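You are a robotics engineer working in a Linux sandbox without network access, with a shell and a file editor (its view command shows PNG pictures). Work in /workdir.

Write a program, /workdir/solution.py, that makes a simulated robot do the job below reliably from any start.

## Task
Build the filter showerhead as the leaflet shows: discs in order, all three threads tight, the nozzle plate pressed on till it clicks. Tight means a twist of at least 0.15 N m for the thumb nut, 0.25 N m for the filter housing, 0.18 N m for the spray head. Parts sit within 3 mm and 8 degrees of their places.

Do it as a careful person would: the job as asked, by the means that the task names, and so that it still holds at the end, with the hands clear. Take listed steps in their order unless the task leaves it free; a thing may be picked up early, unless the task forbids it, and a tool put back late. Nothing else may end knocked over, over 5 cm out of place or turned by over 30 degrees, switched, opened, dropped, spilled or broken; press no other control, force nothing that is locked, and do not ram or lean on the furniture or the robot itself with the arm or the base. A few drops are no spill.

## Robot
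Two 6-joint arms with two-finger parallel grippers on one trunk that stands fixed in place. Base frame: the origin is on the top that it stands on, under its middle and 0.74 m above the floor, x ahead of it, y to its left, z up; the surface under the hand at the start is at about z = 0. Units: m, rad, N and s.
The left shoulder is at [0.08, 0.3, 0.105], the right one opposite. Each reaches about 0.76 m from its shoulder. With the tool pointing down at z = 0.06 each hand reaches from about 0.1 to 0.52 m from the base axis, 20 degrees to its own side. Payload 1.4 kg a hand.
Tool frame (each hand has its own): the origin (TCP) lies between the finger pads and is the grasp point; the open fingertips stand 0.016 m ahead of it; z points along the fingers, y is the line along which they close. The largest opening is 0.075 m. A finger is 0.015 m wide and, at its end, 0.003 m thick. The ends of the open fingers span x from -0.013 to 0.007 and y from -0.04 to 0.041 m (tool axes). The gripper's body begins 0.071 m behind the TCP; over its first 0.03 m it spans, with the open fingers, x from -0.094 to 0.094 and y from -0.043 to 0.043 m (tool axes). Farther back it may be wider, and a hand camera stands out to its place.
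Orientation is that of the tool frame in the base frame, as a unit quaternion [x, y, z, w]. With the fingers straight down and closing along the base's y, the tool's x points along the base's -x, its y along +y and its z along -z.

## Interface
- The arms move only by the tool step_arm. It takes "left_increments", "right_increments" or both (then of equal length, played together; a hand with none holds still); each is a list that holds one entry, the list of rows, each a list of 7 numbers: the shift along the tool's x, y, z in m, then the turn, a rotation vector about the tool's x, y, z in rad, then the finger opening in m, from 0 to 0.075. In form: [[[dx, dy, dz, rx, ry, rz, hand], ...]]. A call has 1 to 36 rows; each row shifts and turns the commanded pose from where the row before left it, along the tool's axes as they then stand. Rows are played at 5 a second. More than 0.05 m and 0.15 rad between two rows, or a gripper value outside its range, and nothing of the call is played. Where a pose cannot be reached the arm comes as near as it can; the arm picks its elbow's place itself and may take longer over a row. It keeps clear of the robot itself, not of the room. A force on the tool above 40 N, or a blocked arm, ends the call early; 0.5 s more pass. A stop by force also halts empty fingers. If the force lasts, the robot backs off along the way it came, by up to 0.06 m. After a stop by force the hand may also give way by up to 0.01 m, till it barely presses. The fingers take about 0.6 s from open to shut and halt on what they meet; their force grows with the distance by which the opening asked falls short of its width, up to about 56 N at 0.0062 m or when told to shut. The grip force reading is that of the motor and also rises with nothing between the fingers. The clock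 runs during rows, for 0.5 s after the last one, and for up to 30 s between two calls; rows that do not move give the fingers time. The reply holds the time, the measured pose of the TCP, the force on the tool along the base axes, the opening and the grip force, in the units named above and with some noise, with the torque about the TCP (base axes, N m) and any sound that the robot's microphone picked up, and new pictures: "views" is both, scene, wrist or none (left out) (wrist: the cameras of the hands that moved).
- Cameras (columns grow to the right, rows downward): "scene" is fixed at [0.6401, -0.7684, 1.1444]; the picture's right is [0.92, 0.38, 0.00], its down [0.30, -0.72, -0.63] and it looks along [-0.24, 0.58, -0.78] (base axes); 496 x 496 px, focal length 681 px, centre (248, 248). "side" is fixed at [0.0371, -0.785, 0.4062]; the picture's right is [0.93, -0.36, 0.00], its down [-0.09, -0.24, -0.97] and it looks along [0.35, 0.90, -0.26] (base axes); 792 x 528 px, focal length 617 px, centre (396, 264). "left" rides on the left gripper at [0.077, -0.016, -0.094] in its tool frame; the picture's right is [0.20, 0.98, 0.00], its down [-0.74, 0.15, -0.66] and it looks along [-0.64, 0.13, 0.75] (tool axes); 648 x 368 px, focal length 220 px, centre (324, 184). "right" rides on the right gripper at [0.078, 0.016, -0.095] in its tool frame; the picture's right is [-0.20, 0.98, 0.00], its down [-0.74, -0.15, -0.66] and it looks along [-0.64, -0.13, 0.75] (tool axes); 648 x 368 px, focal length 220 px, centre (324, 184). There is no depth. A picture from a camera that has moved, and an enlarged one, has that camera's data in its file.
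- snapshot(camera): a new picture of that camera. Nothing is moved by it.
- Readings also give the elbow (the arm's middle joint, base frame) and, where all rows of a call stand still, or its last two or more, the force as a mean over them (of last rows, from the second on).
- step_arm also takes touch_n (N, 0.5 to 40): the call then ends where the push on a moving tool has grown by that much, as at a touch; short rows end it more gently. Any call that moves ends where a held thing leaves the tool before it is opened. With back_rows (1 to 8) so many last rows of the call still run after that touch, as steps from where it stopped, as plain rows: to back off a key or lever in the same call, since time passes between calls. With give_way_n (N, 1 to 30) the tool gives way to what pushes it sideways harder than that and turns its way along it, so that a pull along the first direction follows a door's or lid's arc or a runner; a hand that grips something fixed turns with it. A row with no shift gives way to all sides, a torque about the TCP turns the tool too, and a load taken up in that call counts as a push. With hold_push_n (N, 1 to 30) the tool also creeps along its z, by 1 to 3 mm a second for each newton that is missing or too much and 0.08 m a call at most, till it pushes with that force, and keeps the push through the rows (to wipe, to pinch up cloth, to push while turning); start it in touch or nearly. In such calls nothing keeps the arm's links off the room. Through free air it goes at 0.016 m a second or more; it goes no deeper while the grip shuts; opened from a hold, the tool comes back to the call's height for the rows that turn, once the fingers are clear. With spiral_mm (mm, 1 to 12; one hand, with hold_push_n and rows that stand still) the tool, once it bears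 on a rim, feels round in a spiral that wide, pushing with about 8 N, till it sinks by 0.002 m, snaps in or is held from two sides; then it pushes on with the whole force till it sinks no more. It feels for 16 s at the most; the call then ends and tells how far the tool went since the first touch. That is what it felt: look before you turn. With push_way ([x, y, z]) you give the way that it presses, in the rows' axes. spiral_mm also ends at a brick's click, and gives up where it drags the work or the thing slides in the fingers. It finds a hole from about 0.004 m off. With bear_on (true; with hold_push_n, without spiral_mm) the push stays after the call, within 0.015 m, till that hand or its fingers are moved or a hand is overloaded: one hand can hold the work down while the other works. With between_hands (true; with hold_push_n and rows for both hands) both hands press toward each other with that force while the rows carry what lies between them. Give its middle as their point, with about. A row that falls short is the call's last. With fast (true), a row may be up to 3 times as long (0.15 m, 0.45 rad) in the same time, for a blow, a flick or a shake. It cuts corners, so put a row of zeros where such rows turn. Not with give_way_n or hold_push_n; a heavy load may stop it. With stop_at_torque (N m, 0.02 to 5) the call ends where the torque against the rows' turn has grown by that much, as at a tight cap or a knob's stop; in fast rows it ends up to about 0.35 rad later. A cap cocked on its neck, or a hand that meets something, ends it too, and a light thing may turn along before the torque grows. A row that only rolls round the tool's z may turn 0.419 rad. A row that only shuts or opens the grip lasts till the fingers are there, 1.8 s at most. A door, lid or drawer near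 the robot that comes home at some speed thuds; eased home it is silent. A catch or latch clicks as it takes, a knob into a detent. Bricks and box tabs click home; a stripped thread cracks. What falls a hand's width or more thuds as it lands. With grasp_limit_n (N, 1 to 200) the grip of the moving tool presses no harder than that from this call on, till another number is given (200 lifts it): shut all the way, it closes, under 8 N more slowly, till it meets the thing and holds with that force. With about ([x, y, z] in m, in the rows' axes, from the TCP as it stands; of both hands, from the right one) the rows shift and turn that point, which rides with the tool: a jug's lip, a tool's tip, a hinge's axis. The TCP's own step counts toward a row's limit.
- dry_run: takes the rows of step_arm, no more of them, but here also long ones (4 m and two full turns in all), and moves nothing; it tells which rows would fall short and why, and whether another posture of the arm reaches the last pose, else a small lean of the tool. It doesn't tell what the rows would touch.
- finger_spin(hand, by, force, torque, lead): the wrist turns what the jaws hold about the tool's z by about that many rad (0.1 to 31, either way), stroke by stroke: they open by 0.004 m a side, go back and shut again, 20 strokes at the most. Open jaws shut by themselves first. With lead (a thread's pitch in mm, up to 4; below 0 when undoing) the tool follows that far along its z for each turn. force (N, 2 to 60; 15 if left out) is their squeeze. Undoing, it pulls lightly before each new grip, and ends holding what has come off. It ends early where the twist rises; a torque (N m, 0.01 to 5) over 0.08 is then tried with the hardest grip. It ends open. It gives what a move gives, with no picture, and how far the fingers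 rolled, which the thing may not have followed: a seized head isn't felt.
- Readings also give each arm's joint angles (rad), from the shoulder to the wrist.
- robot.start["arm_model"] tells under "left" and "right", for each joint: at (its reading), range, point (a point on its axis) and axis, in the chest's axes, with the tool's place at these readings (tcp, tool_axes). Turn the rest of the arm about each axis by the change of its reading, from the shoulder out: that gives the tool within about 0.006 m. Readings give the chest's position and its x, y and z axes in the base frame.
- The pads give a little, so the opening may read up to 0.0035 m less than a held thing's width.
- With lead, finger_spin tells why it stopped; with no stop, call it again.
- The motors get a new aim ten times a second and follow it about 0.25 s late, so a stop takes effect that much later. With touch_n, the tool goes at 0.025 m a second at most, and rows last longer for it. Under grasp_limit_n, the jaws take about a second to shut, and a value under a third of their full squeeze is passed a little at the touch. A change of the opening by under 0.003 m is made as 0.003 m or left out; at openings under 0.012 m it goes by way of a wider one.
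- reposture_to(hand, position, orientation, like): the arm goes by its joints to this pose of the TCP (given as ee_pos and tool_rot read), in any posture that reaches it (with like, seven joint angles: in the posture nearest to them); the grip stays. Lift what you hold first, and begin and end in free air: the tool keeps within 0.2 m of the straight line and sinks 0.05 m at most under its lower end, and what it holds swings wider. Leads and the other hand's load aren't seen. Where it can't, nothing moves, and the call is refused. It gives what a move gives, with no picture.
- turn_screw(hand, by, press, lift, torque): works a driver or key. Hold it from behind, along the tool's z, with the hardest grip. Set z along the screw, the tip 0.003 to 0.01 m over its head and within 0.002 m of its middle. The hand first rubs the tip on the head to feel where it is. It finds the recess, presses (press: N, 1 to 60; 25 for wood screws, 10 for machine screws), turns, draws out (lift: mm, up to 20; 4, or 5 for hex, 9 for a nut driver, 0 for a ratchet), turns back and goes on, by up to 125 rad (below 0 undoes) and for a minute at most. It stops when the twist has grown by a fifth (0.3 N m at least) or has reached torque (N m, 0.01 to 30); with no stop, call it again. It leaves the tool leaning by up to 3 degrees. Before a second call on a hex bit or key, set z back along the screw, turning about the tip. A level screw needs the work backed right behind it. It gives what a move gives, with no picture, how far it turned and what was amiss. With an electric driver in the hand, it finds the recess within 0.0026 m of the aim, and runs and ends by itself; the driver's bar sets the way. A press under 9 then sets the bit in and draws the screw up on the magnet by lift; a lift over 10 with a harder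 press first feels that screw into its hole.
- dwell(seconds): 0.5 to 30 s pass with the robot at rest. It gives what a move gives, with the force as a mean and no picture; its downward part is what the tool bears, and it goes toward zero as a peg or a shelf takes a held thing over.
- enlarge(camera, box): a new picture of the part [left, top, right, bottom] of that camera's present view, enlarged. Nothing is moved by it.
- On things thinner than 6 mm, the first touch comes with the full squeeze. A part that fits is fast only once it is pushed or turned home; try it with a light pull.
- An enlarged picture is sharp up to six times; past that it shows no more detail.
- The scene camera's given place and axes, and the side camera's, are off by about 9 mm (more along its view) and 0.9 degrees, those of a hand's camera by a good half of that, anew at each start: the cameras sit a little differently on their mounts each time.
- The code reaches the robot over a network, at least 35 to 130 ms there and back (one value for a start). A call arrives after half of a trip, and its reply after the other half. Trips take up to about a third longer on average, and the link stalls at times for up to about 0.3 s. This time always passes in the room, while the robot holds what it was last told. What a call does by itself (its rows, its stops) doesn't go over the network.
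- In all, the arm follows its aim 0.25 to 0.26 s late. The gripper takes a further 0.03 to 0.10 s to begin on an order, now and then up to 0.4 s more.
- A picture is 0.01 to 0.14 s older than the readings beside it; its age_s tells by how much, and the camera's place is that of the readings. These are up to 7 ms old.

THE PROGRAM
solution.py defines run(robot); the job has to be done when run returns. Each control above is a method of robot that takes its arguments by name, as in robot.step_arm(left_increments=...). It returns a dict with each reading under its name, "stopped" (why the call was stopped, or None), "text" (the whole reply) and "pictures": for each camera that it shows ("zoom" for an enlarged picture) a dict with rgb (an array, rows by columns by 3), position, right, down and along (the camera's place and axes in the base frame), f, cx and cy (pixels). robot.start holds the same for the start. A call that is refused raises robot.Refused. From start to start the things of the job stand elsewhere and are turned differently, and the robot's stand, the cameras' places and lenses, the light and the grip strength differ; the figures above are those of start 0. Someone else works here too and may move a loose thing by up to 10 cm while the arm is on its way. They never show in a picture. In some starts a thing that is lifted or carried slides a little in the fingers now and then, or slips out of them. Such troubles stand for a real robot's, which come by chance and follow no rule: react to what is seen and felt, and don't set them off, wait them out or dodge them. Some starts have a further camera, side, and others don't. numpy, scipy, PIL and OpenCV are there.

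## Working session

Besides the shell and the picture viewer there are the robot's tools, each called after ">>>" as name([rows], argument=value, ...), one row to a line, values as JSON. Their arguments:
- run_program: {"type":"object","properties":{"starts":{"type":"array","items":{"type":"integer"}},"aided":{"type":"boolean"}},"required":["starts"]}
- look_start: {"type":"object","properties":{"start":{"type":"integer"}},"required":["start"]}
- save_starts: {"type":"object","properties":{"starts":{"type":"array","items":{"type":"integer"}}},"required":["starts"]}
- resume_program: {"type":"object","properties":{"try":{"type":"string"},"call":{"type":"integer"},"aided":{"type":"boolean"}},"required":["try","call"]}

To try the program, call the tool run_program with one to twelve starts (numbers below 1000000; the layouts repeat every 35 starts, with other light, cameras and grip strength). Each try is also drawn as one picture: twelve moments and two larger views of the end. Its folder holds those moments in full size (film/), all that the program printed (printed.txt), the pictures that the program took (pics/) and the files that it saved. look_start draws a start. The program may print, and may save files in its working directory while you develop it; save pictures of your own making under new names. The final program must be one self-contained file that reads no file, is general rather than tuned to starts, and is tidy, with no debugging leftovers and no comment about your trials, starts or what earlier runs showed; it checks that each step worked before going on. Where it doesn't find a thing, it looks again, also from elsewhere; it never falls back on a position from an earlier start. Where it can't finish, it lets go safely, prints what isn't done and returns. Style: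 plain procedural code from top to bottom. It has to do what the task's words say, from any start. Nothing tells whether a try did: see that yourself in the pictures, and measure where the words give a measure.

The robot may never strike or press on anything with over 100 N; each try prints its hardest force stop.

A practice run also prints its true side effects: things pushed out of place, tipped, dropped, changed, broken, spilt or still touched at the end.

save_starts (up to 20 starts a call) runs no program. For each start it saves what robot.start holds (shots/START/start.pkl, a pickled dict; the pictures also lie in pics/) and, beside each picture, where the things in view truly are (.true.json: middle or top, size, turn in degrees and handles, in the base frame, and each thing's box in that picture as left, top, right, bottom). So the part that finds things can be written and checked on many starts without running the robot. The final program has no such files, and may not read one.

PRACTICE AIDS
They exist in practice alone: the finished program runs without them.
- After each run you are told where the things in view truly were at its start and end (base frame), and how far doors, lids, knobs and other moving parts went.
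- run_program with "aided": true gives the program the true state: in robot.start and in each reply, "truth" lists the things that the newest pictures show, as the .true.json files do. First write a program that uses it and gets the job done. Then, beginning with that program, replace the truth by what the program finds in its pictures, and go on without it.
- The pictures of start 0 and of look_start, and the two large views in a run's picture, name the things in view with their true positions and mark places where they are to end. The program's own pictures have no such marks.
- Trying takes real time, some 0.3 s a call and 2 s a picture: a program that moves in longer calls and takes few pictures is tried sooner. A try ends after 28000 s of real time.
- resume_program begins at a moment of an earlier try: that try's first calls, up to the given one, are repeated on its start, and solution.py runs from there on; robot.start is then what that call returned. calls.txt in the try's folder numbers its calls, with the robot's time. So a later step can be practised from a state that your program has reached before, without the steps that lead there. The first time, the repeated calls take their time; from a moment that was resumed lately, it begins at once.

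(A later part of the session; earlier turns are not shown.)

```bash
cd /workdir && cat src/j_take.py
```

```text
# ---------------------------------------------------------------- taking a part

def fitting(entry, lands, seat, tips, beyond, grip, tilts):
    return {"entry": entry / 1000, "lands": lands / 1000, "seat": seat / 1000, "tips": tips / 1000, "beyond": beyond / 1000,
            "grip": grip, "tilts": np.radians(tilts)}


# The parts in the leaflet's order. Heights (mm) of a part's foot where it meets the tower, where it is let go and where it ends up;
# how far the fingertips stand over its foot and beyond its middle; the grip in N; the tilts of the hand that suit it.
PARTS = {
    "seal": fitting(74, 79, 60, 1.3, 0, 12, (48, 45, 42)),
    "first mesh": fitting(168, 74, 74, 1.2, 0.5, 15, (42,)),
    "copper disc": fitting(168, 82, 82, 1.5, 1, 15, (38, 42)),
    "calcium disc": fitting(168, 95, 95, 1.5, 1, 15, (34, 38, 30, 42)),
    "carbon disc": fitting(168, 108, 108, 1.5, 1, 15, (34, 38, 30, 42)),
    "clay disc": fitting(168, 121, 121, 1.5, 1, 15, (34, 38, 30, 42)),
    "zeolite disc": fitting(168, 134, 134, 1.5, 1, 15, (34, 38, 30, 42)),
    "second mesh": fitting(168, 147, 147, 1.2, 0.5, 15, (34, 38, 30, 42)),
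    "thumb nut": fitting(168, 164, 155, 3.5, 1.5, 30, (38, 42, 34, 30)),
    "housing": fitting(155, 70.7, 65.2, 70, 10, 200, (60, 66, 72, 78, 84, 90)),
    "flow limiter": fitting(196, 187, 185, 11.5, 1, 10, (42, 46, 38, 34, 30)),
    "washer": fitting(205, 208, 196.2, 1, 0, 3, (42, 46, 50, 38, 34, 30)),
    "spray head": fitting(201, 188, 183, 39, 4, 200, (50, 55, 45, 60, 40)),
    "nozzle plate": fitting(245, 238.2, 236.7, 1.5, 1, 15, (42, 38, 34)),
}
# For each thread: the twist (N m) that is asked for, that at which running it down ends, the opening between strokes and the grip (N).
THREADS = {"thumb nut": (0.15, 0.22, 0.039, 200), "housing": (0.25, 0.28, WIDE, 30), "spray head": (0.18, 0.22, WIDE, 30)}
# For each rubber ring: its colour, the opening of the fingers that push it home, and their force (N).
RINGS = {"seal": ("ruby", 0.0515, 9), "washer": ("soot", 0.0152, 3)}
# How far the axis of a long part is from upright when it lies on its side.
LYING = {"housing": np.pi / 2, "flow limiter": np.pi / 2, "spray head": 1.27}
# The part that a part may be mistaken for from afar, as the two differ mainly in height.
TWINS = {"first mesh": "calcium disc", "calcium disc": "second mesh"}
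PITCH = 0.0016
CORNER = np.array([0.007, 0, 0.016])
HEADINGS = np.radians(np.arange(-180, 180, 6))


def size_of(name):
    """The radius and height of a part."""
    return KINDS[name][1][:, :2].max(0)


def span_of(name):
    """The width of what the fingers close on, and how far its middle lies beside the part's: the seal is taken by its wall."""
    inner, outer = KINDS[name][1][0, 0], size_of(name)[0]
    return (outer - inner, (outer + inner) / 2) if name == "seal" else (2 * outer, 0)


def gap_for(name):
    return min(WIDE, span_of(name)[0] + (0.01 if name == "seal" else 0.016))


def tower_at(height):
    return np.array([*things["stand"]["p"][:2], height])


def hold_pose(name, p, axis, heading, tilt):
    """The tool pose that holds a part whose foot is at p; a tilt of over half a turn comes at it from its foot.

    The seal overhangs its rails, so there the fingers reach under it; they grip higher where the camera would meet the table."""
    tips = -0.001 if name == "seal" and 0.012 < p[2] < 0.025 and axis[2] > 0.93 else PARTS[name]["tips"]
    if tilt > np.pi:
        p, axis, tilt, tips = p + size_of(name)[1] * axis, -axis, tilt - np.pi, 0.006
    if axis[2] > 0.99:
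        tips = max(tips, min(0.022 + 0.078 * np.sin(tilt) - 0.121 * np.cos(tilt) - p[2], 0.6 * size_of(name)[1]))
    axes, way = frame(axis) @ tool_axes(heading, tilt), 1 if tilt > -0.5 else -1
    beyond = way * (PARTS[name]["beyond"] + 0.008 * (way * tilt - np.clip(way * tilt, 0.5, 1.05)))
    return p + apply(frame(axis) @ turn(2, heading), [beyond, span_of(name)[1], tips - 0.012 * min(np.sin(tilt), 0)]) - axes @ CORNER, axes


def ways_up(hand, p):
    """Points on a long and on a short way up from the table; far out, they slant toward the arm."""
    out = (p - foot(hand))[..., None, :] * [1, 1, 0]
    slant = np.clip((norm(out)[..., None] - 0.52) / 0.1, 0, 1) * unit(out)
    way = np.c_[[0, 0.02, 0.045, 0.075]] * UP - np.c_[[0, 0, 0.012, 0.03]] * slant
    return p[..., None, None, :] + np.stack([way, 0.55 * way], -3)


def way_costs(hand, name, p, axes):
    return awkwardness(hand, ways_up(hand, p), axes[..., None, None, :, :], obstacles(name), gap_for(name)) + [0, 0.5]


def way_up(hand, name, p, axes):
    return ways_up(hand, p)[way_costs(hand, name, p, axes).argmin()]


def clear_height(name):
    """The height of a part's foot at which it is well above the tower."""
    return max(PARTS[name]["entry"], 0.168) + 0.02


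def around_tower(name):
    """The obstacles for a hand that works on the tower."""
    posts = obstacles(name)
    return posts[(norm(posts[:, :2] - tower_at(0)[:2]) > 0.01) | (posts[:, 4] > 0)]


def heading_costs(hand, name, p, axes, gap):
    """How awkward each heading is for going down the tower; the tool poses are those for height 0."""
    heights = np.linspace(PARTS[name]["seat"], clear_height(name), 4)
    cost = awkwardness(hand, p[:, None] + heights[:, None] * UP, axes[:, None], around_tower(name), gap)
    return cost + 0.2 * abs((HEADINGS - bearing(hand, tower_at(0)) + np.pi) % (2 * np.pi) - np.pi)


def best_at_tower(hand, name, tilt):
    """How awkward it is to put a part on the tower with this hand and tilt, and the best heading for it."""
    cost = heading_costs(hand, name, *hold_pose(name, tower_at(0), UP, HEADINGS, tilt), gap_for(name))
    return cost.min(), HEADINGS[cost.argmin()]


def best_on_table(hand, thing, tilt):
    """How awkward it is to take a thing where it lies with this hand and tilt, and the best heading for it.

    The washer is squeezed across the flats of its square post, so that the fingertips do not catch the corners."""
    name = thing["name"]
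    p, axes = hold_pose(name, thing["p"], thing["axis"], HEADINGS, tilt)
    level = abs(axes[:, 2, 1]) < 0.4
    p, axes, headings = p[level], axes[level], HEADINGS[level]
    cost = way_costs(hand, name, p, axes).min(-1) + 4 * abs(axes[:, 2, 1]) + 0.2 * (tilt < 0)
    cost += 0.4 * out_of_sight(name, middle_of(thing), camera_at(hand, p + 0.02 * UP, axes)[0])
    cost += 0.05 * (1 + unit(axes[:, :2, 0]) @ unit(thing["p"] - foot(hand))[:2])
    cost += 0.15 * (norm((p - axes @ LINKS[5] - foot(hand))[:, :2]) < 0.17)
    cost += sum(0.3 * np.maximum(np.cos(headings - heading), 0) ** 4 for part, heading in tried if part == name)
    if name == "washer" and thing["p"][2] > 0.014 and thing["axis"][2] > 0.93:
        cost += 1.5 * np.sin(2 * (headings - things["board"]["yaw"])) ** 2
    return cost.min(), headings[cost.argmin()]


def choose_grasp(thing, uses):
    """The cost, hand, tilt and heading of the best way to take a thing, among uses given as cost, hand and tilt."""
    best = np.inf, None, None, None
    for use, hand, tilt in sorted(uses):
        if use < best[0]:
            cost, heading = best_on_table(hand, thing, tilt)
            best = (use + cost, hand, tilt, heading) if use + cost < best[0] else best
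    return best


def uses_at_tower(name):
    """The cost, hand and tilt of each way to hold a part at the tower; one that has toppled is taken more from its side."""
    tilts = np.r_[PARTS[name]["tilts"], np.radians([66, 74, 82, 90] if things[name]["axis"][2] < 0.7 and name != "housing" else [])]
    return [(best_at_tower(hand, name, tilt)[0] + 0.03 * rank, hand, tilt) for hand in SIDE for rank, tilt in enumerate(tilts)]


def resting(name, place, lean, yaw):
    """A part with its middle over a place, leaning toward a yaw."""
    thing, axis = thing_at(name, np.zeros(6)), turn(2, yaw) @ turn(1, lean) @ UP
    height = ground(place) - (thing["shape"][:, :2] @ [-np.sin(lean), np.cos(lean)]).min()
    thing.update(p=np.r_[place[:2] - axis[:2] * size_of(name)[1] / 2, height], axis=axis)
    return dict(thing, play=(0.005, 0.002, thing["play"][2] or 0.15 * (lean > 0)))


def free_places(name, lean):
    """A part as it would lie at various free places of the table."""
    places = np.stack(np.meshgrid(np.arange(0.2, 0.56, 0.02), np.arange(-0.36, 0.37, 0.02)), -1).reshape(-1, 2)
    room, laid = beside(places, obstacles(name)).min(1) - max(size_of(name) * [1, 0.5]), []
    around = np.c_[places, np.zeros(len(places))][:, None] + hoop(35, 0)
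    room[share(state["views"], "odd", around).mean(-1) > 0.45] = 0
    while room.max() > 0.015 and len(laid) < 200:
        place = places[room.argmax()]
        room[norm(places - place) < (0.09 if lean else 0.07)] = 0
        laid += [resting(name, place, lean, yaw) for yaw in np.radians(np.arange(0, 360, 30) if lean else [0])]
    return laid


def choose_shift(thing, uses):
    """The cost, hand, tilt and heading of the best way to move a thing to an easier place, and the thing as it will lie there.

    One that stands on its top is tipped just far enough to settle on its side."""
    lean, tilts = 0, np.r_[-20:41:10, 44, 47, 50, 52]
    if thing["name"] in LYING and thing["axis"][2] < 0.7:
        lean, tilts = (1.78, [224, 227, 230]) if thing["axis"][2] < -0.7 else (LYING[thing["name"]], np.r_[60:131:10, -110:-39:10])
    picks = sorted((*best_on_table(hand, thing, tilt), hand, tilt) for hand in SIDE for tilt in np.radians(tilts))[:4]
    best = np.inf, None, None, None, None
    for laid in free_places(thing["name"], lean):
        cost, hand, tilt, _ = choose_grasp(laid, [(cost, hand, tilt) for cost, _, hand, tilt in picks])
        if cost < best[0]:
            cost += min(choose_grasp(laid, [use for use in uses if use[0] + cost < best[0]])[0], 5)
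        if cost < best[0]:
            best = cost, hand, tilt, best_on_table(hand, thing, tilt)[1], laid
    return best


def best_fit(guesses, views, reach, clear=0.55):
    """The guess that fits the views best once it is refined, and how sure that is; a clear fit ends the search."""
    sure = []
    while len(sure) < len(guesses) and max(sure, default=0) < clear:
        guess = guesses[len(sure)]
        fits = [refine([guess], views, (reach, min(reach, 3), 1.5, 0.7))[0]]
        fits += [refine([dict(guess)], [view], (min(reach, 3), 1.5, 0.7))[0] for view in views if len(views) > 1]
        sure.append(max(np.mean(sorted(fits)[-2:]), max(fits) - 0.2) - 0.02 * bool(sure))
    return guesses[np.argmax(sure)], max(sure)


def seen_closely(hand, thing, reach, least):
    """The thing, or its twin, as a close look from this hand shows it; None if it is not within reach (mm) of its place."""
    size, twin = size_of(thing["name"]), TWINS.get(thing["name"])
    view = close_up(hand, middle_of(thing), max(size * [1, 0.5]) + reach / 1000)
    guesses = [dict(thing, play=(reach / 2000, 0.003, thing["play"][2]))]
    guesses += [dict(guesses[0], p=thing["p"] + farther * unit(thing["p"] - view["p"]), axis=UP if thing["axis"][2] > 0.97 else thing["axis"])
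                for farther in (-reach / 2000, 0, reach / 2000)]
    seen, sure = best_fit(guesses, [view], reach)
    if twin:
        other = dict(seen, name=twin, shape=KINDS[twin][1], p=seen["p"] + (size - size_of(twin))[1] * seen["axis"])
        other, fits = best_fit([other], [view], 3)
        seen, sure = (other, fits) if fits > sure + 0.1 else (seen, sure)
    trace("look", view, [seen], f"{seen['name']} {sure:.2f} {np.round((seen['p'] - thing['p']) * 1000, 1)} {np.round(seen['axis'], 2)}", [thing])  # dev
    return seen if sure > least else None


def holding(hand, name):
    span = span_of(name)[0]
    return (span / 5 if name in RINGS else span - 0.007) < width(hand) < span + 0.003


def grip(hand, name, force):
    """Closes the fingers on a part and tells whether they hold it."""
    fingers(hand, 0, force)
    send(hand, still(hand, 3))
    return holding(hand, name)


def keep_in_hand(hand, thing):
    """Notes how a thing sits in a hand."""
    p, axes = pose(hand)
    held.clear()
    held.update(thing, hand=hand, p=(thing["p"] - p) @ axes, axis=thing["axis"] @ axes)
    radius, height = size_of(thing["name"])
    load[hand] = [(*(held["p"] + along * held["axis"]), radius) for along in np.linspace(min(radius, height / 2), max(height - radius, height / 2), 3)]


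def in_hand(hand):
    p, axes = pose(hand)
    thing = dict(held, p=p + axes @ held["p"], axis=axes @ held["axis"])
    return dict(thing, dent=axes[:, 1] * max(0.96 - width(hand) / span_of("washer")[0], 0)) if held["name"] == "washer" else thing


def let_go(hand):
    load[hand] = ()
    fingers(hand, gap_for(held["name"]), step=0.0031)


def lift(hand, way, axes):
    """Takes the hand up from the table along a way."""
    corners = [pose(hand)] + [(point, axes) for point in way[1:2] if point[2] > pose(hand)[0][2]] + [(way[-1], axes)]
    follow(hand, np.vstack([joints_for(hand, *line(a, b, 0.012)) for a, b in zip(corners, corners[1:])]))


def take(name, hand, tilt, heading, least):
    """Picks a part up if its outline fits at least so well at its place and the hand has room; looks for it if it is not there."""
    fingers(hand, gap_for(name))
    p, axes = hold_pose(name, things[name]["p"], things[name]["axis"], heading, tilt)
    way = way_up(hand, name, p, axes) - p
    travel(hand, joints_for(hand, p + way[-1], axes))
    for reach in (12, 5):
        thing = seen_closely(hand, things[name], reach, least)
        if not thing:
            lift(hand, p + way, axes)
            return find_again(name, middle_of(things[name]))
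        if thing["name"] != name:
            note(dict(things[thing["name"]], name=name, shape=KINDS[name][1]))
        note(thing)
        if thing["name"] != name or np.isinf(way_costs(hand, name, *hold_pose(name, thing["p"], thing["axis"], heading, tilt)).min()):
            return lift(hand, p + way, axes)
        p, axes = hold_pose(name, thing["p"], thing["axis"], heading, tilt)
        if reach > 5:
            near = p + (size_of(name)[1] * abs(thing["axis"][2]) / 4 + 0.018) * UP
            glide(hand, near + 0.002 * UP, axes, 0.01)
            settle(hand, near, axes, 0.001, 4)
    sink(hand, p, axes, 0.009)
    say("  at", np.round((pose(hand)[0] - p) * 1000, 1))  # dev
    gripped = grip(hand, name, PARTS[name]["grip"])
    say("  grip", status(hand))  # dev
    at, turned = pose(hand)
    keep_in_hand(hand, dict(thing, p=thing["p"] - ((middle_of(thing) - at) @ turned[:, 1] + span_of(name)[1]) * turned[:, 1]))
    if not gripped:
        let_go(hand)
    lift(hand, p + way, axes)
    if not (gripped and holding(hand, name)):
        let_go(hand)
        find_again(name, middle_of(thing))


def carry_pose(hand, goal, axes=None, axis=UP):
    """The tool pose, with about these axes, at which the held part has its foot at the goal and this axis."""
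    axes = pose(hand)[1] if axes is None else axes
    lean = np.cross(axes @ held["axis"], axis)
    axes = rot(unit(lean) * np.arcsin(norm(lean))) @ axes
    return goal - axes @ held["p"], axes


def lay_down(hand, laid, tilt):
    """Puts the held part on the table, to lie as given."""
    axes = hold_pose(laid["name"], laid["p"], laid["axis"], best_on_table(hand, laid, tilt)[1], tilt)[1]
    p, axes = carry_pose(hand, laid["p"], axes, laid["axis"])
    way = way_up(hand, laid["name"], p, axes) - p
    travel(hand, joints_for(hand, p + way[-1], axes))
    glide(hand, p + 0.015 * UP, axes)
    sink(hand, p - 0.002 * UP, axes, 0.009)
    let_go(hand)
    note(laid)
    lift(hand, p + way, axes)


def put_aside(hand):
    """Lays the held part on the handiest free place of the table."""
    tilt = np.arctan2(-held["axis"][0], -held["axis"][2])
    places = free_places(held["name"], LYING.get(held["name"], 0) * (abs(tilt) > 1.1 or held["name"] == "housing"))
    ways = [(best_on_table(hand, laid, tilt - less)[0] + 5 * less, less, laid) for laid in places for less in np.arange(0, 0.9, 0.15)]
    cost, less, laid = min(ways, key=lambda way: way[0], default=(np.inf, 0, None))
    if np.isinf(cost):
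        raise Trouble(f"there is no place to lay the {held['name']} down")
    held["axis"] = turn(1, -less) @ held["axis"]
    lay_down(hand, laid, tilt - less)


def hand_over(giver):
    """Passes a part that is held from its foot to the other hand, which takes it crosswise from its top, high over the table."""
    taker, name = OTHER[giver], held["name"]
    across = tool_axes(SIDE[taker] * np.pi / 2, np.pi / 2)
    travel(giver, joints_for(giver, *carry_pose(giver, np.array([0.3, 0, 0.42]), across, across[:, 2])))
    thing = in_hand(giver)
    fingers(taker, WIDE)
    travel(taker, joints_for(taker, *hold_pose(name, thing["p"] + 0.08 * thing["axis"], thing["axis"], np.pi / 2, 0)))
    for short, reach in ((0.03, 15), (0, 5)):
        thing = seen_closely(taker, dict(thing, play=(0, 0, 0.1)), reach, 0.4)
        if not thing:
            glide(taker, pose(taker)[0] + 0.05 * across[:, 2], pose(taker)[1])
            raise Trouble(f"the {name} is not seen in the fingers")
        settle(taker, *hold_pose(name, thing["p"] + short * thing["axis"], thing["axis"], np.pi / 2, 0), 0.001, 4)
    keeper = taker if grip(taker, name, PARTS[name]["grip"]) else giver
    let_go(OTHER[keeper])
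    keep_in_hand(keeper, thing)
    p, axes = pose(OTHER[keeper])
    glide(OTHER[keeper], p - 0.08 * axes[:, 2], axes)
    travel(OTHER[keeper], REST)
    return keeper


def suspects(name, views, middle, reach, earlier, cleared):
    """The few places, other than the cleared ones, where the views are likeliest to show a part that has fallen or been moved."""
    (radius, height), plain, found = size_of(name), [blanked(view, name) for view in views], []
    posts = np.vstack([obstacles(name, *["board", "stand", *RINGS] * int(height < 0.03)), [post(foot(hand) * [0.3, 1, 1], 0.12, 1) for hand in SIDE]])
    for kind in [kind for kind in MARKS if kind.startswith(KINDS[name][0])] + ["chrome"] * (name == "spray head"):
        marks = MARKS[kind][0][0][0, 2]
        for drop in {marks - min(level, height, marks) for level in (marks, radius + 0.001)}:
            for pose, like in candidates(kind, plain, middle, reach, posts, drop, earlier):
                found.append((like + (refine([thing_at(name, pose)], views, (5, 3, 2, 1))[0] - 0.3 if name == "housing" else 0), *pose[:2]))
    places = []
    for like, *place in sorted(found, reverse=True):
        if like > 0.25 and all(norm(other - place) > 0.025 for other in places + cleared):
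            places.append(np.array(place))
            if len(places) < 4: say("  sighted", round(like, 2), np.round(places[-1] * 1000))  # dev
    return places[:3]


def lying_at(name, place, views):
    """A part as close views show it lying near a place, upright or toppled, and how sure that is.

    Of a part that stands on its edge and has two like faces, the one away from the robot counts as its top."""
    leans = {"housing": [90, 0, 50, 70, 110, 130], "flow limiter": [0, 90], "spray head": [0, 73, 180, 150, 110]}.get(name, [0, 15, 32, 55, 88])
    ways = [resting(name, place, lean, yaw) for lean in np.radians(leans) for yaw in steps(0, 2 * np.pi, 0.27 / (np.sin(lean) + 0.01))]
    reach = min(0.008 + size_of(name).max() / 2, 0.028)
    plain = [filtered(view, RINGS[name][0]) for view in views] if name in RINGS else views
    ways = [slid(way, plain, reach) for way in ways]
    ways = ways[:1] + sorted(ways[1:], key=lambda way: -way["sure"])[:6]
    thing, sure = best_fit([slid(way, plain, reach / 3) for way in ways], views, 100 * reach, 0.7)
    outward = thing["p"] - foot("left" if thing["p"][1] > 0 else "right")
    if name in (*TOPS, *RINGS, "thumb nut") and thing["axis"][2] < 0.2 and thing["axis"] @ outward < 0:
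        thing.update(p=thing["p"] + size_of(name)[1] * thing["axis"], axis=-thing["axis"])
    lowest = thing["p"][2] + (thing["shape"][:, :2] @ [-norm(thing["axis"][:2]), thing["axis"][2]]).min()
    return dict(thing, p=thing["p"] - min(lowest, 0) * UP), sure


def plausible(thing, views):
    """Whether a part that seems to lie there is no other known part, and shows its colour if it has one."""
    name, middle = thing["name"], middle_of(thing)
    body = middle + hoop(500 * (thing["shape"][0, 0] + size_of(name)[0]), 0, 24) @ frame(thing["axis"]).T
    colour = {"washer": "black", "housing": None, "spray head": None}.get(name, MARKS[KINDS[name][0]][0][1])
    return all(norm(middle_of(things[other]) - middle) > 0.012 for other in PARTS if other not in (name, *RINGS)) and (
        not colour or share(views, colour, body[None]).mean() > 0.15)


def looks_at(name, place, distance, radius):
    """Pictures from two sides, as far as the arms get there, of a place where a part may be."""
    views = []
    for hand in sorted(SIDE, key=lambda hand: norm(place - foot(hand))):
        for swing in (-0.7, 0.7):
            if len(views) < 2 and look_at(hand, place, 0.2, distance, swing, -0.25, [post(place, 0.04, 0.065)], name):
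                views.append(close_up(hand, place, radius))
        travel(hand, REST)
    return views


def find_again(name, place):
    """Looks for a part near a place, then all over the table, makes sure of it from close by and notes how it lies."""
    cleared = []
    for swing, earlier in ((None, state["views"]), (0, state["views"]), (-0.15, state["views"]), (0.1, [])):
        if swing is None:
            views = looks_at(name, place * [1, 1, 0], 0.3, 1)
            places = suspects(name, views, place, 0.22, earlier, []) if views else []
            places += [place[:2]] * all(norm(other - place[:2]) > 0.015 for other in places + [tower_at(0)[:2]])
        else:
            places = suspects(name, sweep("left", swing) + sweep("right", swing), TABLE, 0.62, earlier, cleared)
            cleared += places
        for there in places:
            close = looks_at(name, middle_of(resting(name, there, LYING.get(name, 0), 0)), 0.16, max(size_of(name) * [1, 0.5]) + 0.025)
            thing, sure = lying_at(name, there, close) if close else (None, 0)
            for k, view in enumerate(close): trace("again", view, [thing], f"{name} {sure:.2f}", n=k)  # dev
            if close: say("  found", round(sure, 2), np.round(middle_of(thing) * 1000), thing["axis"].round(2))  # dev
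            if sure > (0.27 if name == "housing" else 0.4) and plausible(thing, close):
                return note(thing)
    raise Missing(f"the {name} is nowhere to be seen")


def fetch(name):
    """Takes a part in a way that suits the tower, by way of an easier place if need be; gives the hand and its tilt."""
    bearable = 0.6
    for count in range(7):
        uses = uses_at_tower(name)
        cost, hand, tilt, heading = choose_grasp(things[name], uses)
        shift, laid = choose_shift(things[name], uses) if cost > bearable else (np.inf,), None
        say(name, hand, round(cost, 2), "shift", shift[:2])  # dev
        if shift[0] + 0.2 < cost:
            cost, hand, tilt, heading, laid = shift
        if np.isinf(cost):
            raise Trouble(f"neither hand can take the {name}")
        travel(OTHER[hand], REST)
        say("  take", np.degrees([tilt, heading]).round(), np.round(things[name]["p"] * 1000), np.round(things[name]["axis"], 2))  # dev
        take(name, hand, tilt, heading, (0.38 if name == "housing" else 0.44) - min(0.06 * count, 0.14))
        if not len(load[hand]):
            tried.append((name, heading))
        elif laid is None:
            return hand, tilt
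        else:
            lay_down(hand, laid, tilt)
            travel(hand, REST)
            bearable = 3
    raise Trouble(f"the {name} could not be picked up")
```

```bash
cd /workdir && cat src/k_fit.py src/l_run.py
```

```text
# ---------------------------------------------------------------- putting a part on the tower

def watch_tower(hand, height, heading):
    """Sets a hand's camera to see the tower across a heading; tells whether it got there."""
    swing = (heading - bearing(hand, tower_at(0))) % np.pi - np.pi / 2
    return look_at(hand, tower_at(height), 0.7, 0.25, swing, 0, [post(tower_at(0), 0.085, 0.4)])


def tower_view(hand, thing):
    """A close-up of a part at the tower, with the camera placed by the tower itself; None if that is not made out."""
    view, tower = close_up(hand, thing["p"] - 0.005 * UP, 0.045), dict(things["stand"], play=(0.003, 0.0005, 0.01))
    if refine([tower], [view], (6, 3, 1.5, 0.7))[0] < 0.2:
        return None
    if thing["name"] in RINGS:
        view = filtered(view, RINGS[thing["name"]][0])
    back, height = rot(np.cross(tower["axis"], UP)), thing["p"][2]
    state["askew", hand] = tower["p"] + height * tower["axis"] - tower_at(height)
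    return dict(view, p=tower_at(0) + back @ (view["p"] - tower["p"]), R=back @ view["R"], tower=things["stand"])


def seen_on_tower(guesses, hands, reach, least=0.25):
    """A part at the tower as the hands' cameras show it; None if they show it near none of the guesses."""
    weights, places = [], []
    for hand in hands:
        view = tower_view(hand, guesses[0])
        part, sure = best_fit([dict(guess, play=(reach / 2000, reach / 2000, 0.1)) for guess in guesses], [view], reach) if view else (None, 0)
        if view: trace("tower", view, [things["stand"], part], f"{hand} {sure:.2f} {np.round((part['p'] - tower_at(0)) * 1000, 1)} {np.round(np.degrees(part['axis'])[:2], 1)} {np.round(state['askew', hand] * 1000, 1)}", [things["stand"], guesses[0]])  # dev
        if sure > least:
            side = unit(np.cross(UP, part["p"] - view["p"]))
            weights.append(sure ** 2 * (np.outer(side, side) + 0.03 * np.eye(3)))
            places.append(weights[-1] @ np.array([part["p"], part["axis"]]).T)
            guesses, reach, least = [part] + guesses, min(reach, 5), max(least, 0.5 * sure)
    if not weights:
        return None
    p, axis = np.linalg.solve(sum(weights), sum(places)).T
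    return dict(guesses[0], p=p, axis=unit(axis))


def swivelled(hand, angle):
    """The held part as it would be had it turned between the fingertips."""
    thing, (p, axes) = in_hand(hand), pose(hand)
    tips, turned = p + axes @ CORNER, rot(angle * axes[:, 1])
    return dict(thing, p=tips + turned @ (thing["p"] - tips), axis=turned @ thing["axis"])


def axis_for(part):
    """The axis with which a part is put on: upright, but a ring may keep a slight lean."""
    return part["axis"] if part["name"] in RINGS and norm(part["axis"][:2]) < 0.25 else UP


def align(hand, hands, goal):
    """Measures how the part sits in the fingers and brings it upright to the goal over the tower."""
    for reach in (10, 4, 4, 4):
        if not holding(hand, held["name"]):
            raise Trouble(f"the {held['name']} is no longer in the fingers")
        part = seen_on_tower([swivelled(hand, angle) for angle in (0, 0.2, -0.2, 0.4, -0.4)], hands, reach)
        if part is None:
            raise Trouble(f"the {held['name']} is not seen in the fingers")
        say("  off", np.round((part["p"] - goal) * 1000, 1), np.round(np.degrees(part["axis"][:2]), 1))  # dev
        keep_in_hand(hand, part)
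        axis = axis_for(part)
        settle(hand, *carry_pose(hand, goal, axis=axis), 0.0007, 4)
        if norm((part["p"] - goal)[:2]) < 0.002 and norm(part["axis"] - axis) < 0.05:
            return


def lower(hand, name):
    """Lets the held part down to where it lands, feeling to and fro while it is held up; tells whether it got there.

    A ring only goes as far as the fingertips stay clear of the tower."""
    entry, lands, axis = PARTS[name]["entry"], PARTS[name]["lands"], axis_for(in_hand(hand))
    p, axes = carry_pose(hand, tower_at(max(entry - 0.006, lands - 0.002)), axis=axis)
    if name in RINGS:
        sink(hand, p + max(entry + 0.001 - (p + axes @ CORNER)[2], 0) * UP, axes, 0.015)
        say("  sunk", np.round((in_hand(hand)["p"] - tower_at(0)) * 1000, 1), status(hand))  # dev
        return True
    for offset in [np.zeros(3), *hoop(1.3, 0, 6)[[0, 3, 1, 4, 2, 5]]]:
        sink(hand, p + offset, axes, 0.015)
        say("  sunk", np.round((in_hand(hand)["p"] - tower_at(0)) * 1000, 1), status(hand))  # dev
        if in_hand(hand)["p"][2] < max(entry - 0.003, lands + 0.001):
            if lands < entry - 0.007:
                sink(hand, *carry_pose(hand, tower_at(lands - 0.002) + offset / 2), 0.008)
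                say("  landed", np.round((in_hand(hand)["p"] - tower_at(0)) * 1000, 1), status(hand))  # dev
            return in_hand(hand)["p"][2] < lands + 0.003 + 0.3 * max(entry - lands, 0)
    return False


def rise(hand, height):
    p, axes = pose(hand)
    glide(hand, p + height * UP, axes, 0.008)


def put_on(name):
    """Fetches a part and lets it go on the tower; the hand that holds the seal by its wall leans away from the rod."""
    hand, tilt = fetch(name)
    heading, over = best_at_tower(hand, name, tilt)[1], max(PARTS[name]["entry"] + 0.008, PARTS[name]["lands"] + 0.002)
    p, axes = carry_pose(hand, tower_at(0), tool_axes(heading, tilt), turn(2, heading) @ turn(0, -0.1 * (name == "seal")) @ UP)
    travel(hand, joints_for(hand, p + clear_height(name) * UP, axes))
    hands = [hand, OTHER[hand]] if watch_tower(OTHER[hand], over, heading) else [hand]
    glide(hand, p + (over + 0.002) * UP, axes, 0.006)
    settle(hand, p + over * UP, axes, 0.001, 3)
    for _ in range(3):
        align(hand, hands, tower_at(over))
        if lower(hand, name):
            break
        rise(hand, over - in_hand(hand)["p"][2])
    else:
        raise Trouble(f"the {name} does not go on")
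    let_go(hand)
    note(dict(things[name], p=tower_at(PARTS[name]["lands"]), axis=UP))
    rise(hand, clear_height(name) - PARTS[name]["lands"])
    return hands


# ---------------------------------------------------------------- driving a part home

def tips_height(hand):
    p, axes = pose(hand)
    return (p + axes @ CORNER)[2]


def tips_over(name, tilt, gap, wish=None):
    """Brings the handiest pair of fingertips over the tower, along a wished heading; gives the hand, heading and pose for height 0."""
    axes = tool_axes(HEADINGS, tilt)
    p = tower_at(0) - axes @ CORNER
    costs = {hand: heading_costs(hand, name, p, axes, gap) + (0 if wish is None else 4 * np.sin(HEADINGS - wish) ** 2) for hand in SIDE}
    hand = min(SIDE, key=lambda hand: costs[hand].min())
    k = costs[hand].argmin()
    if np.isinf(costs[hand][k]):
        raise Trouble(f"neither hand can press on the {name}")
    travel(OTHER[hand], REST)
    fingers(hand, gap)
    travel(hand, joints_for(hand, p[k] + (clear_height(name) + 0.01) * UP, axes[k]))
    return hand, HEADINGS[k], p[k], axes[k]


def bear_down(hand, goal, force):
    """Pushes down toward a posture ever harder, up to a force or a snap, and eases off; tells whether a snap was heard."""
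    heard, push = False, 0
    while push < force and not heard:
        if not follow(hand, [goal] * 3, 1, push + np.array([1, 2, 3])):
            return "heard:" in state["reply"]["text"]
        heard, push = "heard:" in state["reply"]["text"], push + 3
        state["zs"] = state.get("zs", [])[:push // 3 - 1] + [round(float(tips_height(hand)) * 1000, 1)]  # dev
    say("  pushed", push, state["zs"], status(hand))  # dev
    follow(hand, [joints(hand)] * (push // 3 + 1), 1, np.arange(push, -1, -3))
    return heard


def ring_by_colour(view, name):
    """The pose of a ring's middle at the tower that covers most of its colour in a view, and the share of it that shows that colour.

    Patches of that colour that are too wide for the ring belong to the backdrop and count neither way."""
    inner, (outer, height), seat, top = KINDS[name][1][0, 0], size_of(name), PARTS[name]["seat"], tower_at(PARTS[name]["entry"])
    far, fine = norm(top - view["p"]), np.sqrt(outer) / 140
    cell = int(view["f"] * fine / far) + 1
    grid = pixel_grid(view, cell)
    paint = cv2.blur(painted(view, RINGS[name][0]), (cell, cell))[grid[..., 1], grid[..., 0]] / 200
    brush = cv2.getStructuringElement(cv2.MORPH_ELLIPSE, (int(outer * view["f"] / far / cell) | 1,) * 2)
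    backdrop = cv2.morphologyEx((paint[..., 0] >= 0.3 * paint[..., 1]).astype(np.uint8), cv2.MORPH_OPEN, brush)
    like, seen = (paint * (1 - backdrop[..., None])).reshape(-1, 2).T
    ways, depth, eye = rays(view, grid).reshape(-1, 3), np.full(like.shape, far), view["p"] - tower_at(0)
    for step in outer / 2 ** np.arange(6):
        depth += step * (1 - 2 * hidden(things["stand"]["shape"], eye + depth[:, None] * ways, eye))
    body = np.vstack([hoop(1000 * r, 500 * z, int(7 * outer / fine)) for r in np.linspace(inner + fine / 2, outer - fine / 2, 4)
                      for z in np.linspace(fine - height, height - fine, int(height / fine) + 1)])

    def covered(poses):
        points = poses[:, None, :3] + body @ np.swapaxes(tipped(poses), 1, 2)
        cells = np.clip(project(view, points) // cell, 0, np.array(grid.shape[1::-1]) - 1).astype(int) @ [1, grid.shape[1]]
        cover = np.zeros((len(poses), len(like) + 1))
        np.put_along_axis(cover, np.where(norm(points - view["p"]) < depth[cells], cells, -1), 1, 1)
        buried = (points[..., 2] < top[2]) & (norm((points - top)[..., :2]) < np.where(points[..., 2] < seat, outer, inner - 0.001))
        return cover[:, :-1], buried.mean(1)

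    def score(poses):
        parts = map(covered, np.array_split(poses, len(poses) // 100))
        return np.concatenate([cover @ (like - 0.35 * seen) * fine ** 2 / (4 * outer * height) - buried for cover, buried in parts])

    starts = [[*(tower_at(z + height / 2) + 0.7 * outer * norm(lean) * lean), *np.cross(UP, lean)]
              for tilt in range(0, 1000, 130) for lean in hoop(tilt, 0, 1 + tilt // 30) for z in np.linspace(seat, top[2], 6)]
    best = improve(score, np.array(starts), [0.07 * outer, 0.07 * outer, 0.0015, 0.1, 0.1, 0], 300)[0]
    cover = covered(best[None])[0][0]
    return best, cover @ like / (cover @ seen + 5)


def ring_on_tower(hand, name):
    """A ring as a hand's camera shows it on the tower, and how far its highest side is over its seat; None if it is not there."""
    view = tower_view(hand, dict(things[name], p=tower_at(PARTS[name]["entry"])))
    middle, sure = ring_by_colour(view, name) if view else (None, 0)
    if view and sure < 0.55: trace("ring", view, [things["stand"]], f"{sure:.2f}")  # dev
    if sure < 0.55:
        return None
    axis, (outer, height) = tipped(middle)[:, 2], size_of(name)
    ring = dict(things[name], p=middle[:3] - axis * height / 2, axis=axis, play=(0.001, 0.001, 0.03))
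    refine([ring], [view], (1.5, 1, 0.7))
    trace("ring", view, [things["stand"], ring], f"{hand[0]} {np.degrees(heading_of(hand)):.0f} {sure:.2f} high {(ring['p'][2] + outer * norm(ring['axis'][:2]) - PARTS[name]['seat']) * 1000:.1f} {np.round((ring['p'] - tower_at(0))[:2] * 1000, 1)} {np.round(np.degrees(ring['axis'])[:2])}")  # dev
    return dict(ring, high=ring["p"][2] + outer * norm(ring["axis"][:2]) - PARTS[name]["seat"])


def hover(hand, name, p, axes):
    """Holds the fingertips over a ring on the tower, and gives the ring as it is seen from there."""
    settle(hand, p + (PARTS[name]["entry"] + 0.008 + size_of(name)[0] / 2) * UP, axes, 0.0007, 3)
    return ring_on_tower(hand, name)


def high_edge(ring, axes):
    """The way along the closing line to a ring's high side, and how far out that way and how high its inner top edge lies there."""
    out = axes[:, 1] * (1 if ring["axis"] @ axes[:, 1] < 0 else -1)
    edge = ring["p"] + size_of(ring["name"])[1] * ring["axis"] + ring["shape"][0, 0] * unit(out - (out @ ring["axis"]) * ring["axis"])
    return out, (edge - tower_at(0)) @ out, edge[2]


def hook(hand, ring, p, axes):
    """Reaches into a ring that hangs on the tower's top with one fingertip, and draws its high side out over the edge."""
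    name, (out, far, high) = ring["name"], high_edge(ring, axes)
    level, half = PARTS[name]["entry"] + 0.001, RINGS[name][1] / 2
    start = max(far - 0.004 - (high - level) / 2, 0.0065 if name == "seal" else -0.01)
    settle(hand, p + (start - half) * out + (high + 0.009) * UP, axes, 0.0007, 3)
    sink(hand, p + (start - half) * out + level * UP, axes, 0.02)
    for far in np.pad(steps(start, ring["shape"][0, 0] - 0.0025, 0.002), (0, 3), "edge"):
        send(hand, rows_to(hand, aim[hand][0] + np.clip(far - half - (pose(hand)[0] - p) @ out, 0, 0.002) * out, aim[hand][1]))
    say("  hooked", round(start * 1000, 1), round(((pose(hand)[0] - p) @ out + half) * 1000, 1), round(tips_height(hand) * 1000, 1), status(hand))  # dev
    glide(hand, pose(hand)[0] - 0.003 * out, axes)


def push_home(hand, ring, p, axes, force, shift):
    """Pushes a ring down with a fingertip on each side; where its high side leans in over the tower's top, they shift to meet it.

    Fingers that have wedged on the thread are eased open."""
    name, (out, far, high) = ring["name"], high_edge(ring, axes)
    entry, top = PARTS[name]["entry"], PARTS[name]["seat"] + size_of(name)[1]
    p = p - (shift + np.clip(1.5 * (ring["shape"][0, 0] - far), 0, 0.0025) * (high > entry)) * out
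    settle(hand, p + (max(high, entry) + 0.003) * UP, axes, 0.0004, 3)
    sink(hand, p + (top - 0.001) * UP, axes, 0.03)
    say("  combed", round(tips_height(hand) * 1000, 1), "far", round(far * 1000, 1), "top", round(high * 1000, 1), "shift", shift, np.round((pose(hand)[0] - p) @ np.c_[turn(2, heading_of(hand))[:, 0], out] * 1000, 1))  # dev
    bear_down(hand, joints_for(hand, p + top * UP, axes), force)
    if reading(hand, "grasp_force") > 10:
        fingers(hand, opening[hand] + 0.004)


def comb(name):
    """Works a ring down, each time at its highest side; tells whether it is then seen in its seat."""
    (_, gap, force), depth = RINGS[name], PARTS[name]["entry"] - PARTS[name]["seat"]
    wish, idle, unseen, home = None, 0, 0, False
    for count in range(14):
        hand, heading, p, axes = tips_over(name, np.radians(50), gap, wish)
        ring = hover(hand, name, p, axes)
        if ring and (count or norm(ring["axis"][:2]) < 1.1 * abs(ring["axis"] @ axes[:, 1]) + 0.03):
            middle, ahead, before = p + (state["askew", hand] @ axes[:, 1]) * axes[:, 1], turn(2, heading)[:, 0], ring["high"]
            if before > depth + 0.0015 + 0.003 * (idle % 2) or high_edge(ring, axes)[1] < ring["shape"][0, 0] - 0.0042:
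                hook(hand, ring, middle, axes)
            else:
                middle = middle - (0.001 + np.clip(0.06 * ring["axis"] @ ahead, -0.003, 0.003)) * ahead
                push_home(hand, ring, middle, axes, force + 3 * (idle > 1), (0, 0.001, -0.001)[idle % 3])
            ring = hover(hand, name, p, axes)
            idle = (idle + 1) * (ring is not None and ring["high"] > before - 0.001)
        rise(hand, clear_height(name) - tips_height(hand))
        unseen, wish = (unseen + 1) * (ring is None), heading + 1.2
        if ring and norm(ring["axis"][:2]) > 0.03:
            wish = np.arctan2(ring["axis"][1], ring["axis"][0]) + np.pi / 2
        home = ring is not None and ring["high"] < min(0.001 + 0.0005 * count, 0.003)
        if home or unseen > 2:
            break
    return home


def press(name):
    """Presses on the middle of the plate with the shut fingertips; tells whether it clicked."""
    hand, _, p, axes = tips_over(name, np.radians(40), 0.0)
    top = PARTS[name]["lands"] + size_of(name)[1]
    sink(hand, p + (top - 0.002) * UP, axes)
    clicked = bear_down(hand, joints(hand), 36)
    rise(hand, 0.03)
    return clicked


def twist(hand):
    """The clockwise twist that a hand puts on the tower."""
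    return reading(hand, "moment")[2] + np.cross(pose(hand)[0] - tower_at(0), reading(hand, "ft_force"))[2]


def heading_of(hand):
    return np.arctan2(*pose(hand)[1][1::-1, 2])


def widest_stroke(name):
    """The hand and tilt that turn a part farthest at one go, the heading at which to come down, and the stroke's first and last."""
    strokes = []
    for hand in SIDE:
        for rank, tilt in enumerate(PARTS[name]["tilts"]):
            cost, heading = best_at_tower(hand, name, tilt)
            turns = np.radians(np.arange(-120, 121, 5))
            p, axes = hold_pose(name, tower_at(PARTS[name]["seat"]), UP, heading + turns, tilt)
            free = awkwardness(hand, p[:, None], axes[:, None], around_tower(name), gap_for(name)) < 3
            ends = np.r_[turns[~free | (slack(joints_for(hand, p, axes)) < 0.08)], turns[[0, -1]]]
            first, last = ends[ends >= 0].min() - 0.09, ends[ends <= 0].max() + 0.09
            strokes.append((cost + 0.1 * rank + last - first, hand, tilt, heading, heading + first, heading + last))
    if np.isinf(min(strokes)[0]):
        raise Trouble(f"neither hand can turn the {name}")
    return min(strokes)[1:]


def swing_round(hand, name, height, tilt, headings, **options):
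    """Turns a hand about the tower through these headings; tells whether nothing stopped it."""
    return follow(hand, joints_for(hand, *hold_pose(name, tower_at(height), UP, np.array(headings), tilt)), **options)


def tighten(hand, name, height, tilt, last, tight):
    """Turns a snug part on by small steps, at most to the last heading; tells whether it took this twist."""
    twists = [0, 0]
    for heading in steps(heading_of(hand), last, 0.015)[:30]:
        swing_round(hand, name, height, tilt, [heading], rest=2)
        twists.append(twist(hand))
        if np.mean(twists[-3:]) >= tight or (len(twists) > 13 and max(twists[-4:]) < 0.6 * tight):
            break
    say("  twists", np.round(twists[2:], 2))  # dev
    return np.mean(twists[-3:]) >= tight


def screw(name):
    """Runs a part down its thread stroke by stroke, pushing for the first turn, and tightens it; tells whether the twist was reached."""
    hand, tilt, middle, first, last = widest_stroke(name)
    say("  screw", hand, np.degrees([tilt, middle, first, last]).round())  # dev
    (asked, snug, gap, force), lands, heading, stops = THREADS[name], PARTS[name]["lands"], middle, 0
    height = np.clip(things[name]["p"][2], PARTS[name]["seat"], lands)
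    travel(OTHER[hand], REST)
    fingers(hand, gap)
    travel(hand, joints_for(hand, *hold_pose(name, tower_at(clear_height(name)), UP, heading, tilt)))
    glide(hand, *hold_pose(name, tower_at(height + 0.002), UP, heading, tilt), 0.008)
    for _ in range(int(60 / (first - last))):
        start, push = middle if stops % 2 else first, 1.5 * (height > lands - 1.2 * PITCH)
        swing_round(hand, name, height + 0.001, tilt, steps(heading, start, 0.13))
        settle(hand, *hold_pose(name, tower_at(height), UP, start, tilt), 0.001, 3)
        gripped = grip(hand, name, force)
        free = not gripped or swing_round(hand, name, height, tilt, steps(start, last, 0.08), push=push, stop_at_torque=snug)
        done = not free and tighten(hand, name, height, tilt, last, asked + max(0.15 - 0.01 * stops, 0.11))
        heading, stops = heading_of(hand), 0 if free else stops + 1
        say("  stroke", np.degrees(heading).round(), round(twist(hand), 2), round(height * 1000, 1), round((tips_height(hand) - PARTS[name]["tips"]) * 1000, 1), width(hand))  # dev
        height = max(PARTS[name]["seat"], height - PITCH * (start - heading) / (2 * np.pi))
        follow(hand, [joints(hand)] * 2)
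        fingers(hand, gap if gripped else WIDE)
        if done or not gripped:
            break
    swing_round(hand, name, height + 0.002, tilt, steps(heading, middle, 0.13))
    rise(hand, clear_height(name) - height)
    return done


# ---------------------------------------------------------------- the job

def on_tower(name):
    """Guesses for a part on the tower, from its seat upward; its foot is left out, as the part below shows the same rim."""
    low, high = PARTS[name]["seat"], PARTS[name]["lands" if name in THREADS else "entry"]
    heights = np.linspace(low, high, int((high - low) / 0.008) + 2)
    return [{**things[name], "p": tower_at(height), "axis": UP, "from": 0.002} for height in heights[:5]]


def look_on_tower(name):
    """The part as a look at the tower from the side shows it, or None."""
    for hand in SIDE:
        travel(hand, REST)
    for hand in sorted(SIDE, key=lambda hand: norm(tower_at(0) - foot(hand))):
        if watch_tower(hand, PARTS[name]["seat"], bearing(hand, tower_at(0)) + np.pi / 2):
            part = ring_on_tower(hand, name) if name in RINGS else seen_on_tower(on_tower(name), [hand], 6, 0.43)
            travel(hand, REST)
            if part is not None and part["p"][2] > PARTS[name]["seat"] - 0.003:
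                return part
    return None


def seated(name, part):
    return part is not None and norm(part["p"] - tower_at(PARTS[name]["seat"])) < 0.003 and norm(part["axis"][:2]) < 0.12


def drive_home(name, hands):
    """Pushes, screws or presses a part into its seat, as it needs; tells whether it sits there."""
    if name in RINGS:
        return comb(name)
    if name in THREADS or name == "nozzle plate":
        return (screw if name in THREADS else press)(name) and seated(name, look_on_tower(name))
    return seated(name, seen_on_tower(on_tower(name), hands[-1:], 6, 0.43)) or seated(name, look_on_tower(name))


def empty_hands():
    """Lays down what a hand still holds, and takes both hands away."""
    for hand in SIDE:
        if len(load[hand]) and ("gone" in held or not holding(hand, held["name"])):
            let_go(hand)
        elif len(load[hand]):
            off = in_hand(hand)["p"] - tower_at(clear_height(held["name"]))
            if norm(off[:2]) < 0.03 and off[2] < 0:
                rise(hand, -off[2])
            put_aside(hand)
    for hand in sorted(SIDE, key=lambda hand: norm(pose(hand)[0] - tower_at(0.15))):
        travel(hand, REST)


def recover(name):
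    """Frees the hands after a mishap and finds out where a part is; tells whether it is on the tower."""
    truth(name)  # dev
    for hand in SIDE:
        if len(load[hand]):
            note(dict(things[name], p=in_hand(hand)["p"] * [1, 1, 0]))
    empty_hands()
    part = norm((things[name]["p"] - tower_at(0))[:2]) < 0.05 and look_on_tower(name)
    if part:
        note(part)
    else:
        find_again(name, things[name]["p"])
    return bool(part)


def fit(name):
    """Puts a part on the tower and drives it home; after a mishap, it goes on from wherever the part then is."""
    for count in range(7):
        try:
            if drive_home(name, [] if count and recover(name) else put_on(name)):
                return
            print(f"The {name} does not sit in its place yet.")
        except Missing:
            raise
        except Trouble as trouble:
            print(f"A mishap: {trouble}.")
            say("TROUBLE", trouble)  # dev
    raise Trouble(f"the {name} could not be fitted")


def add_to_tower(name):
    seat = PARTS[name]["seat"]
    shape = KINDS[name][1] + [0, seat, 0]
    note(dict(things[name], p=tower_at(seat), axis=UP))
    things["stand"]["shape"] = np.vstack([things["stand"]["shape"], [0, shape[0, 1], 0], shape, [0, shape[-1, 1], 0]])
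    built.append(name)


def assemble():
    for name in PARTS:
        if name not in built:
            fit(name)
            add_to_tower(name)
            done_with(name)  # dev


def run(robot):
    begin(robot)
    try:
        survey()
        done_with("survey")  # dev
        assemble()
    except (Trouble, robot.Refused) as trouble:
        print(f"Stopped: {trouble}. Not done: {', '.join(name for name in PARTS if name not in built)}.")
        checkpoint("stopped")  # dev
    try:
        empty_hands()
    except (Trouble, robot.Refused) as trouble:
        print(f"The hands are not clear: {trouble}.")
```

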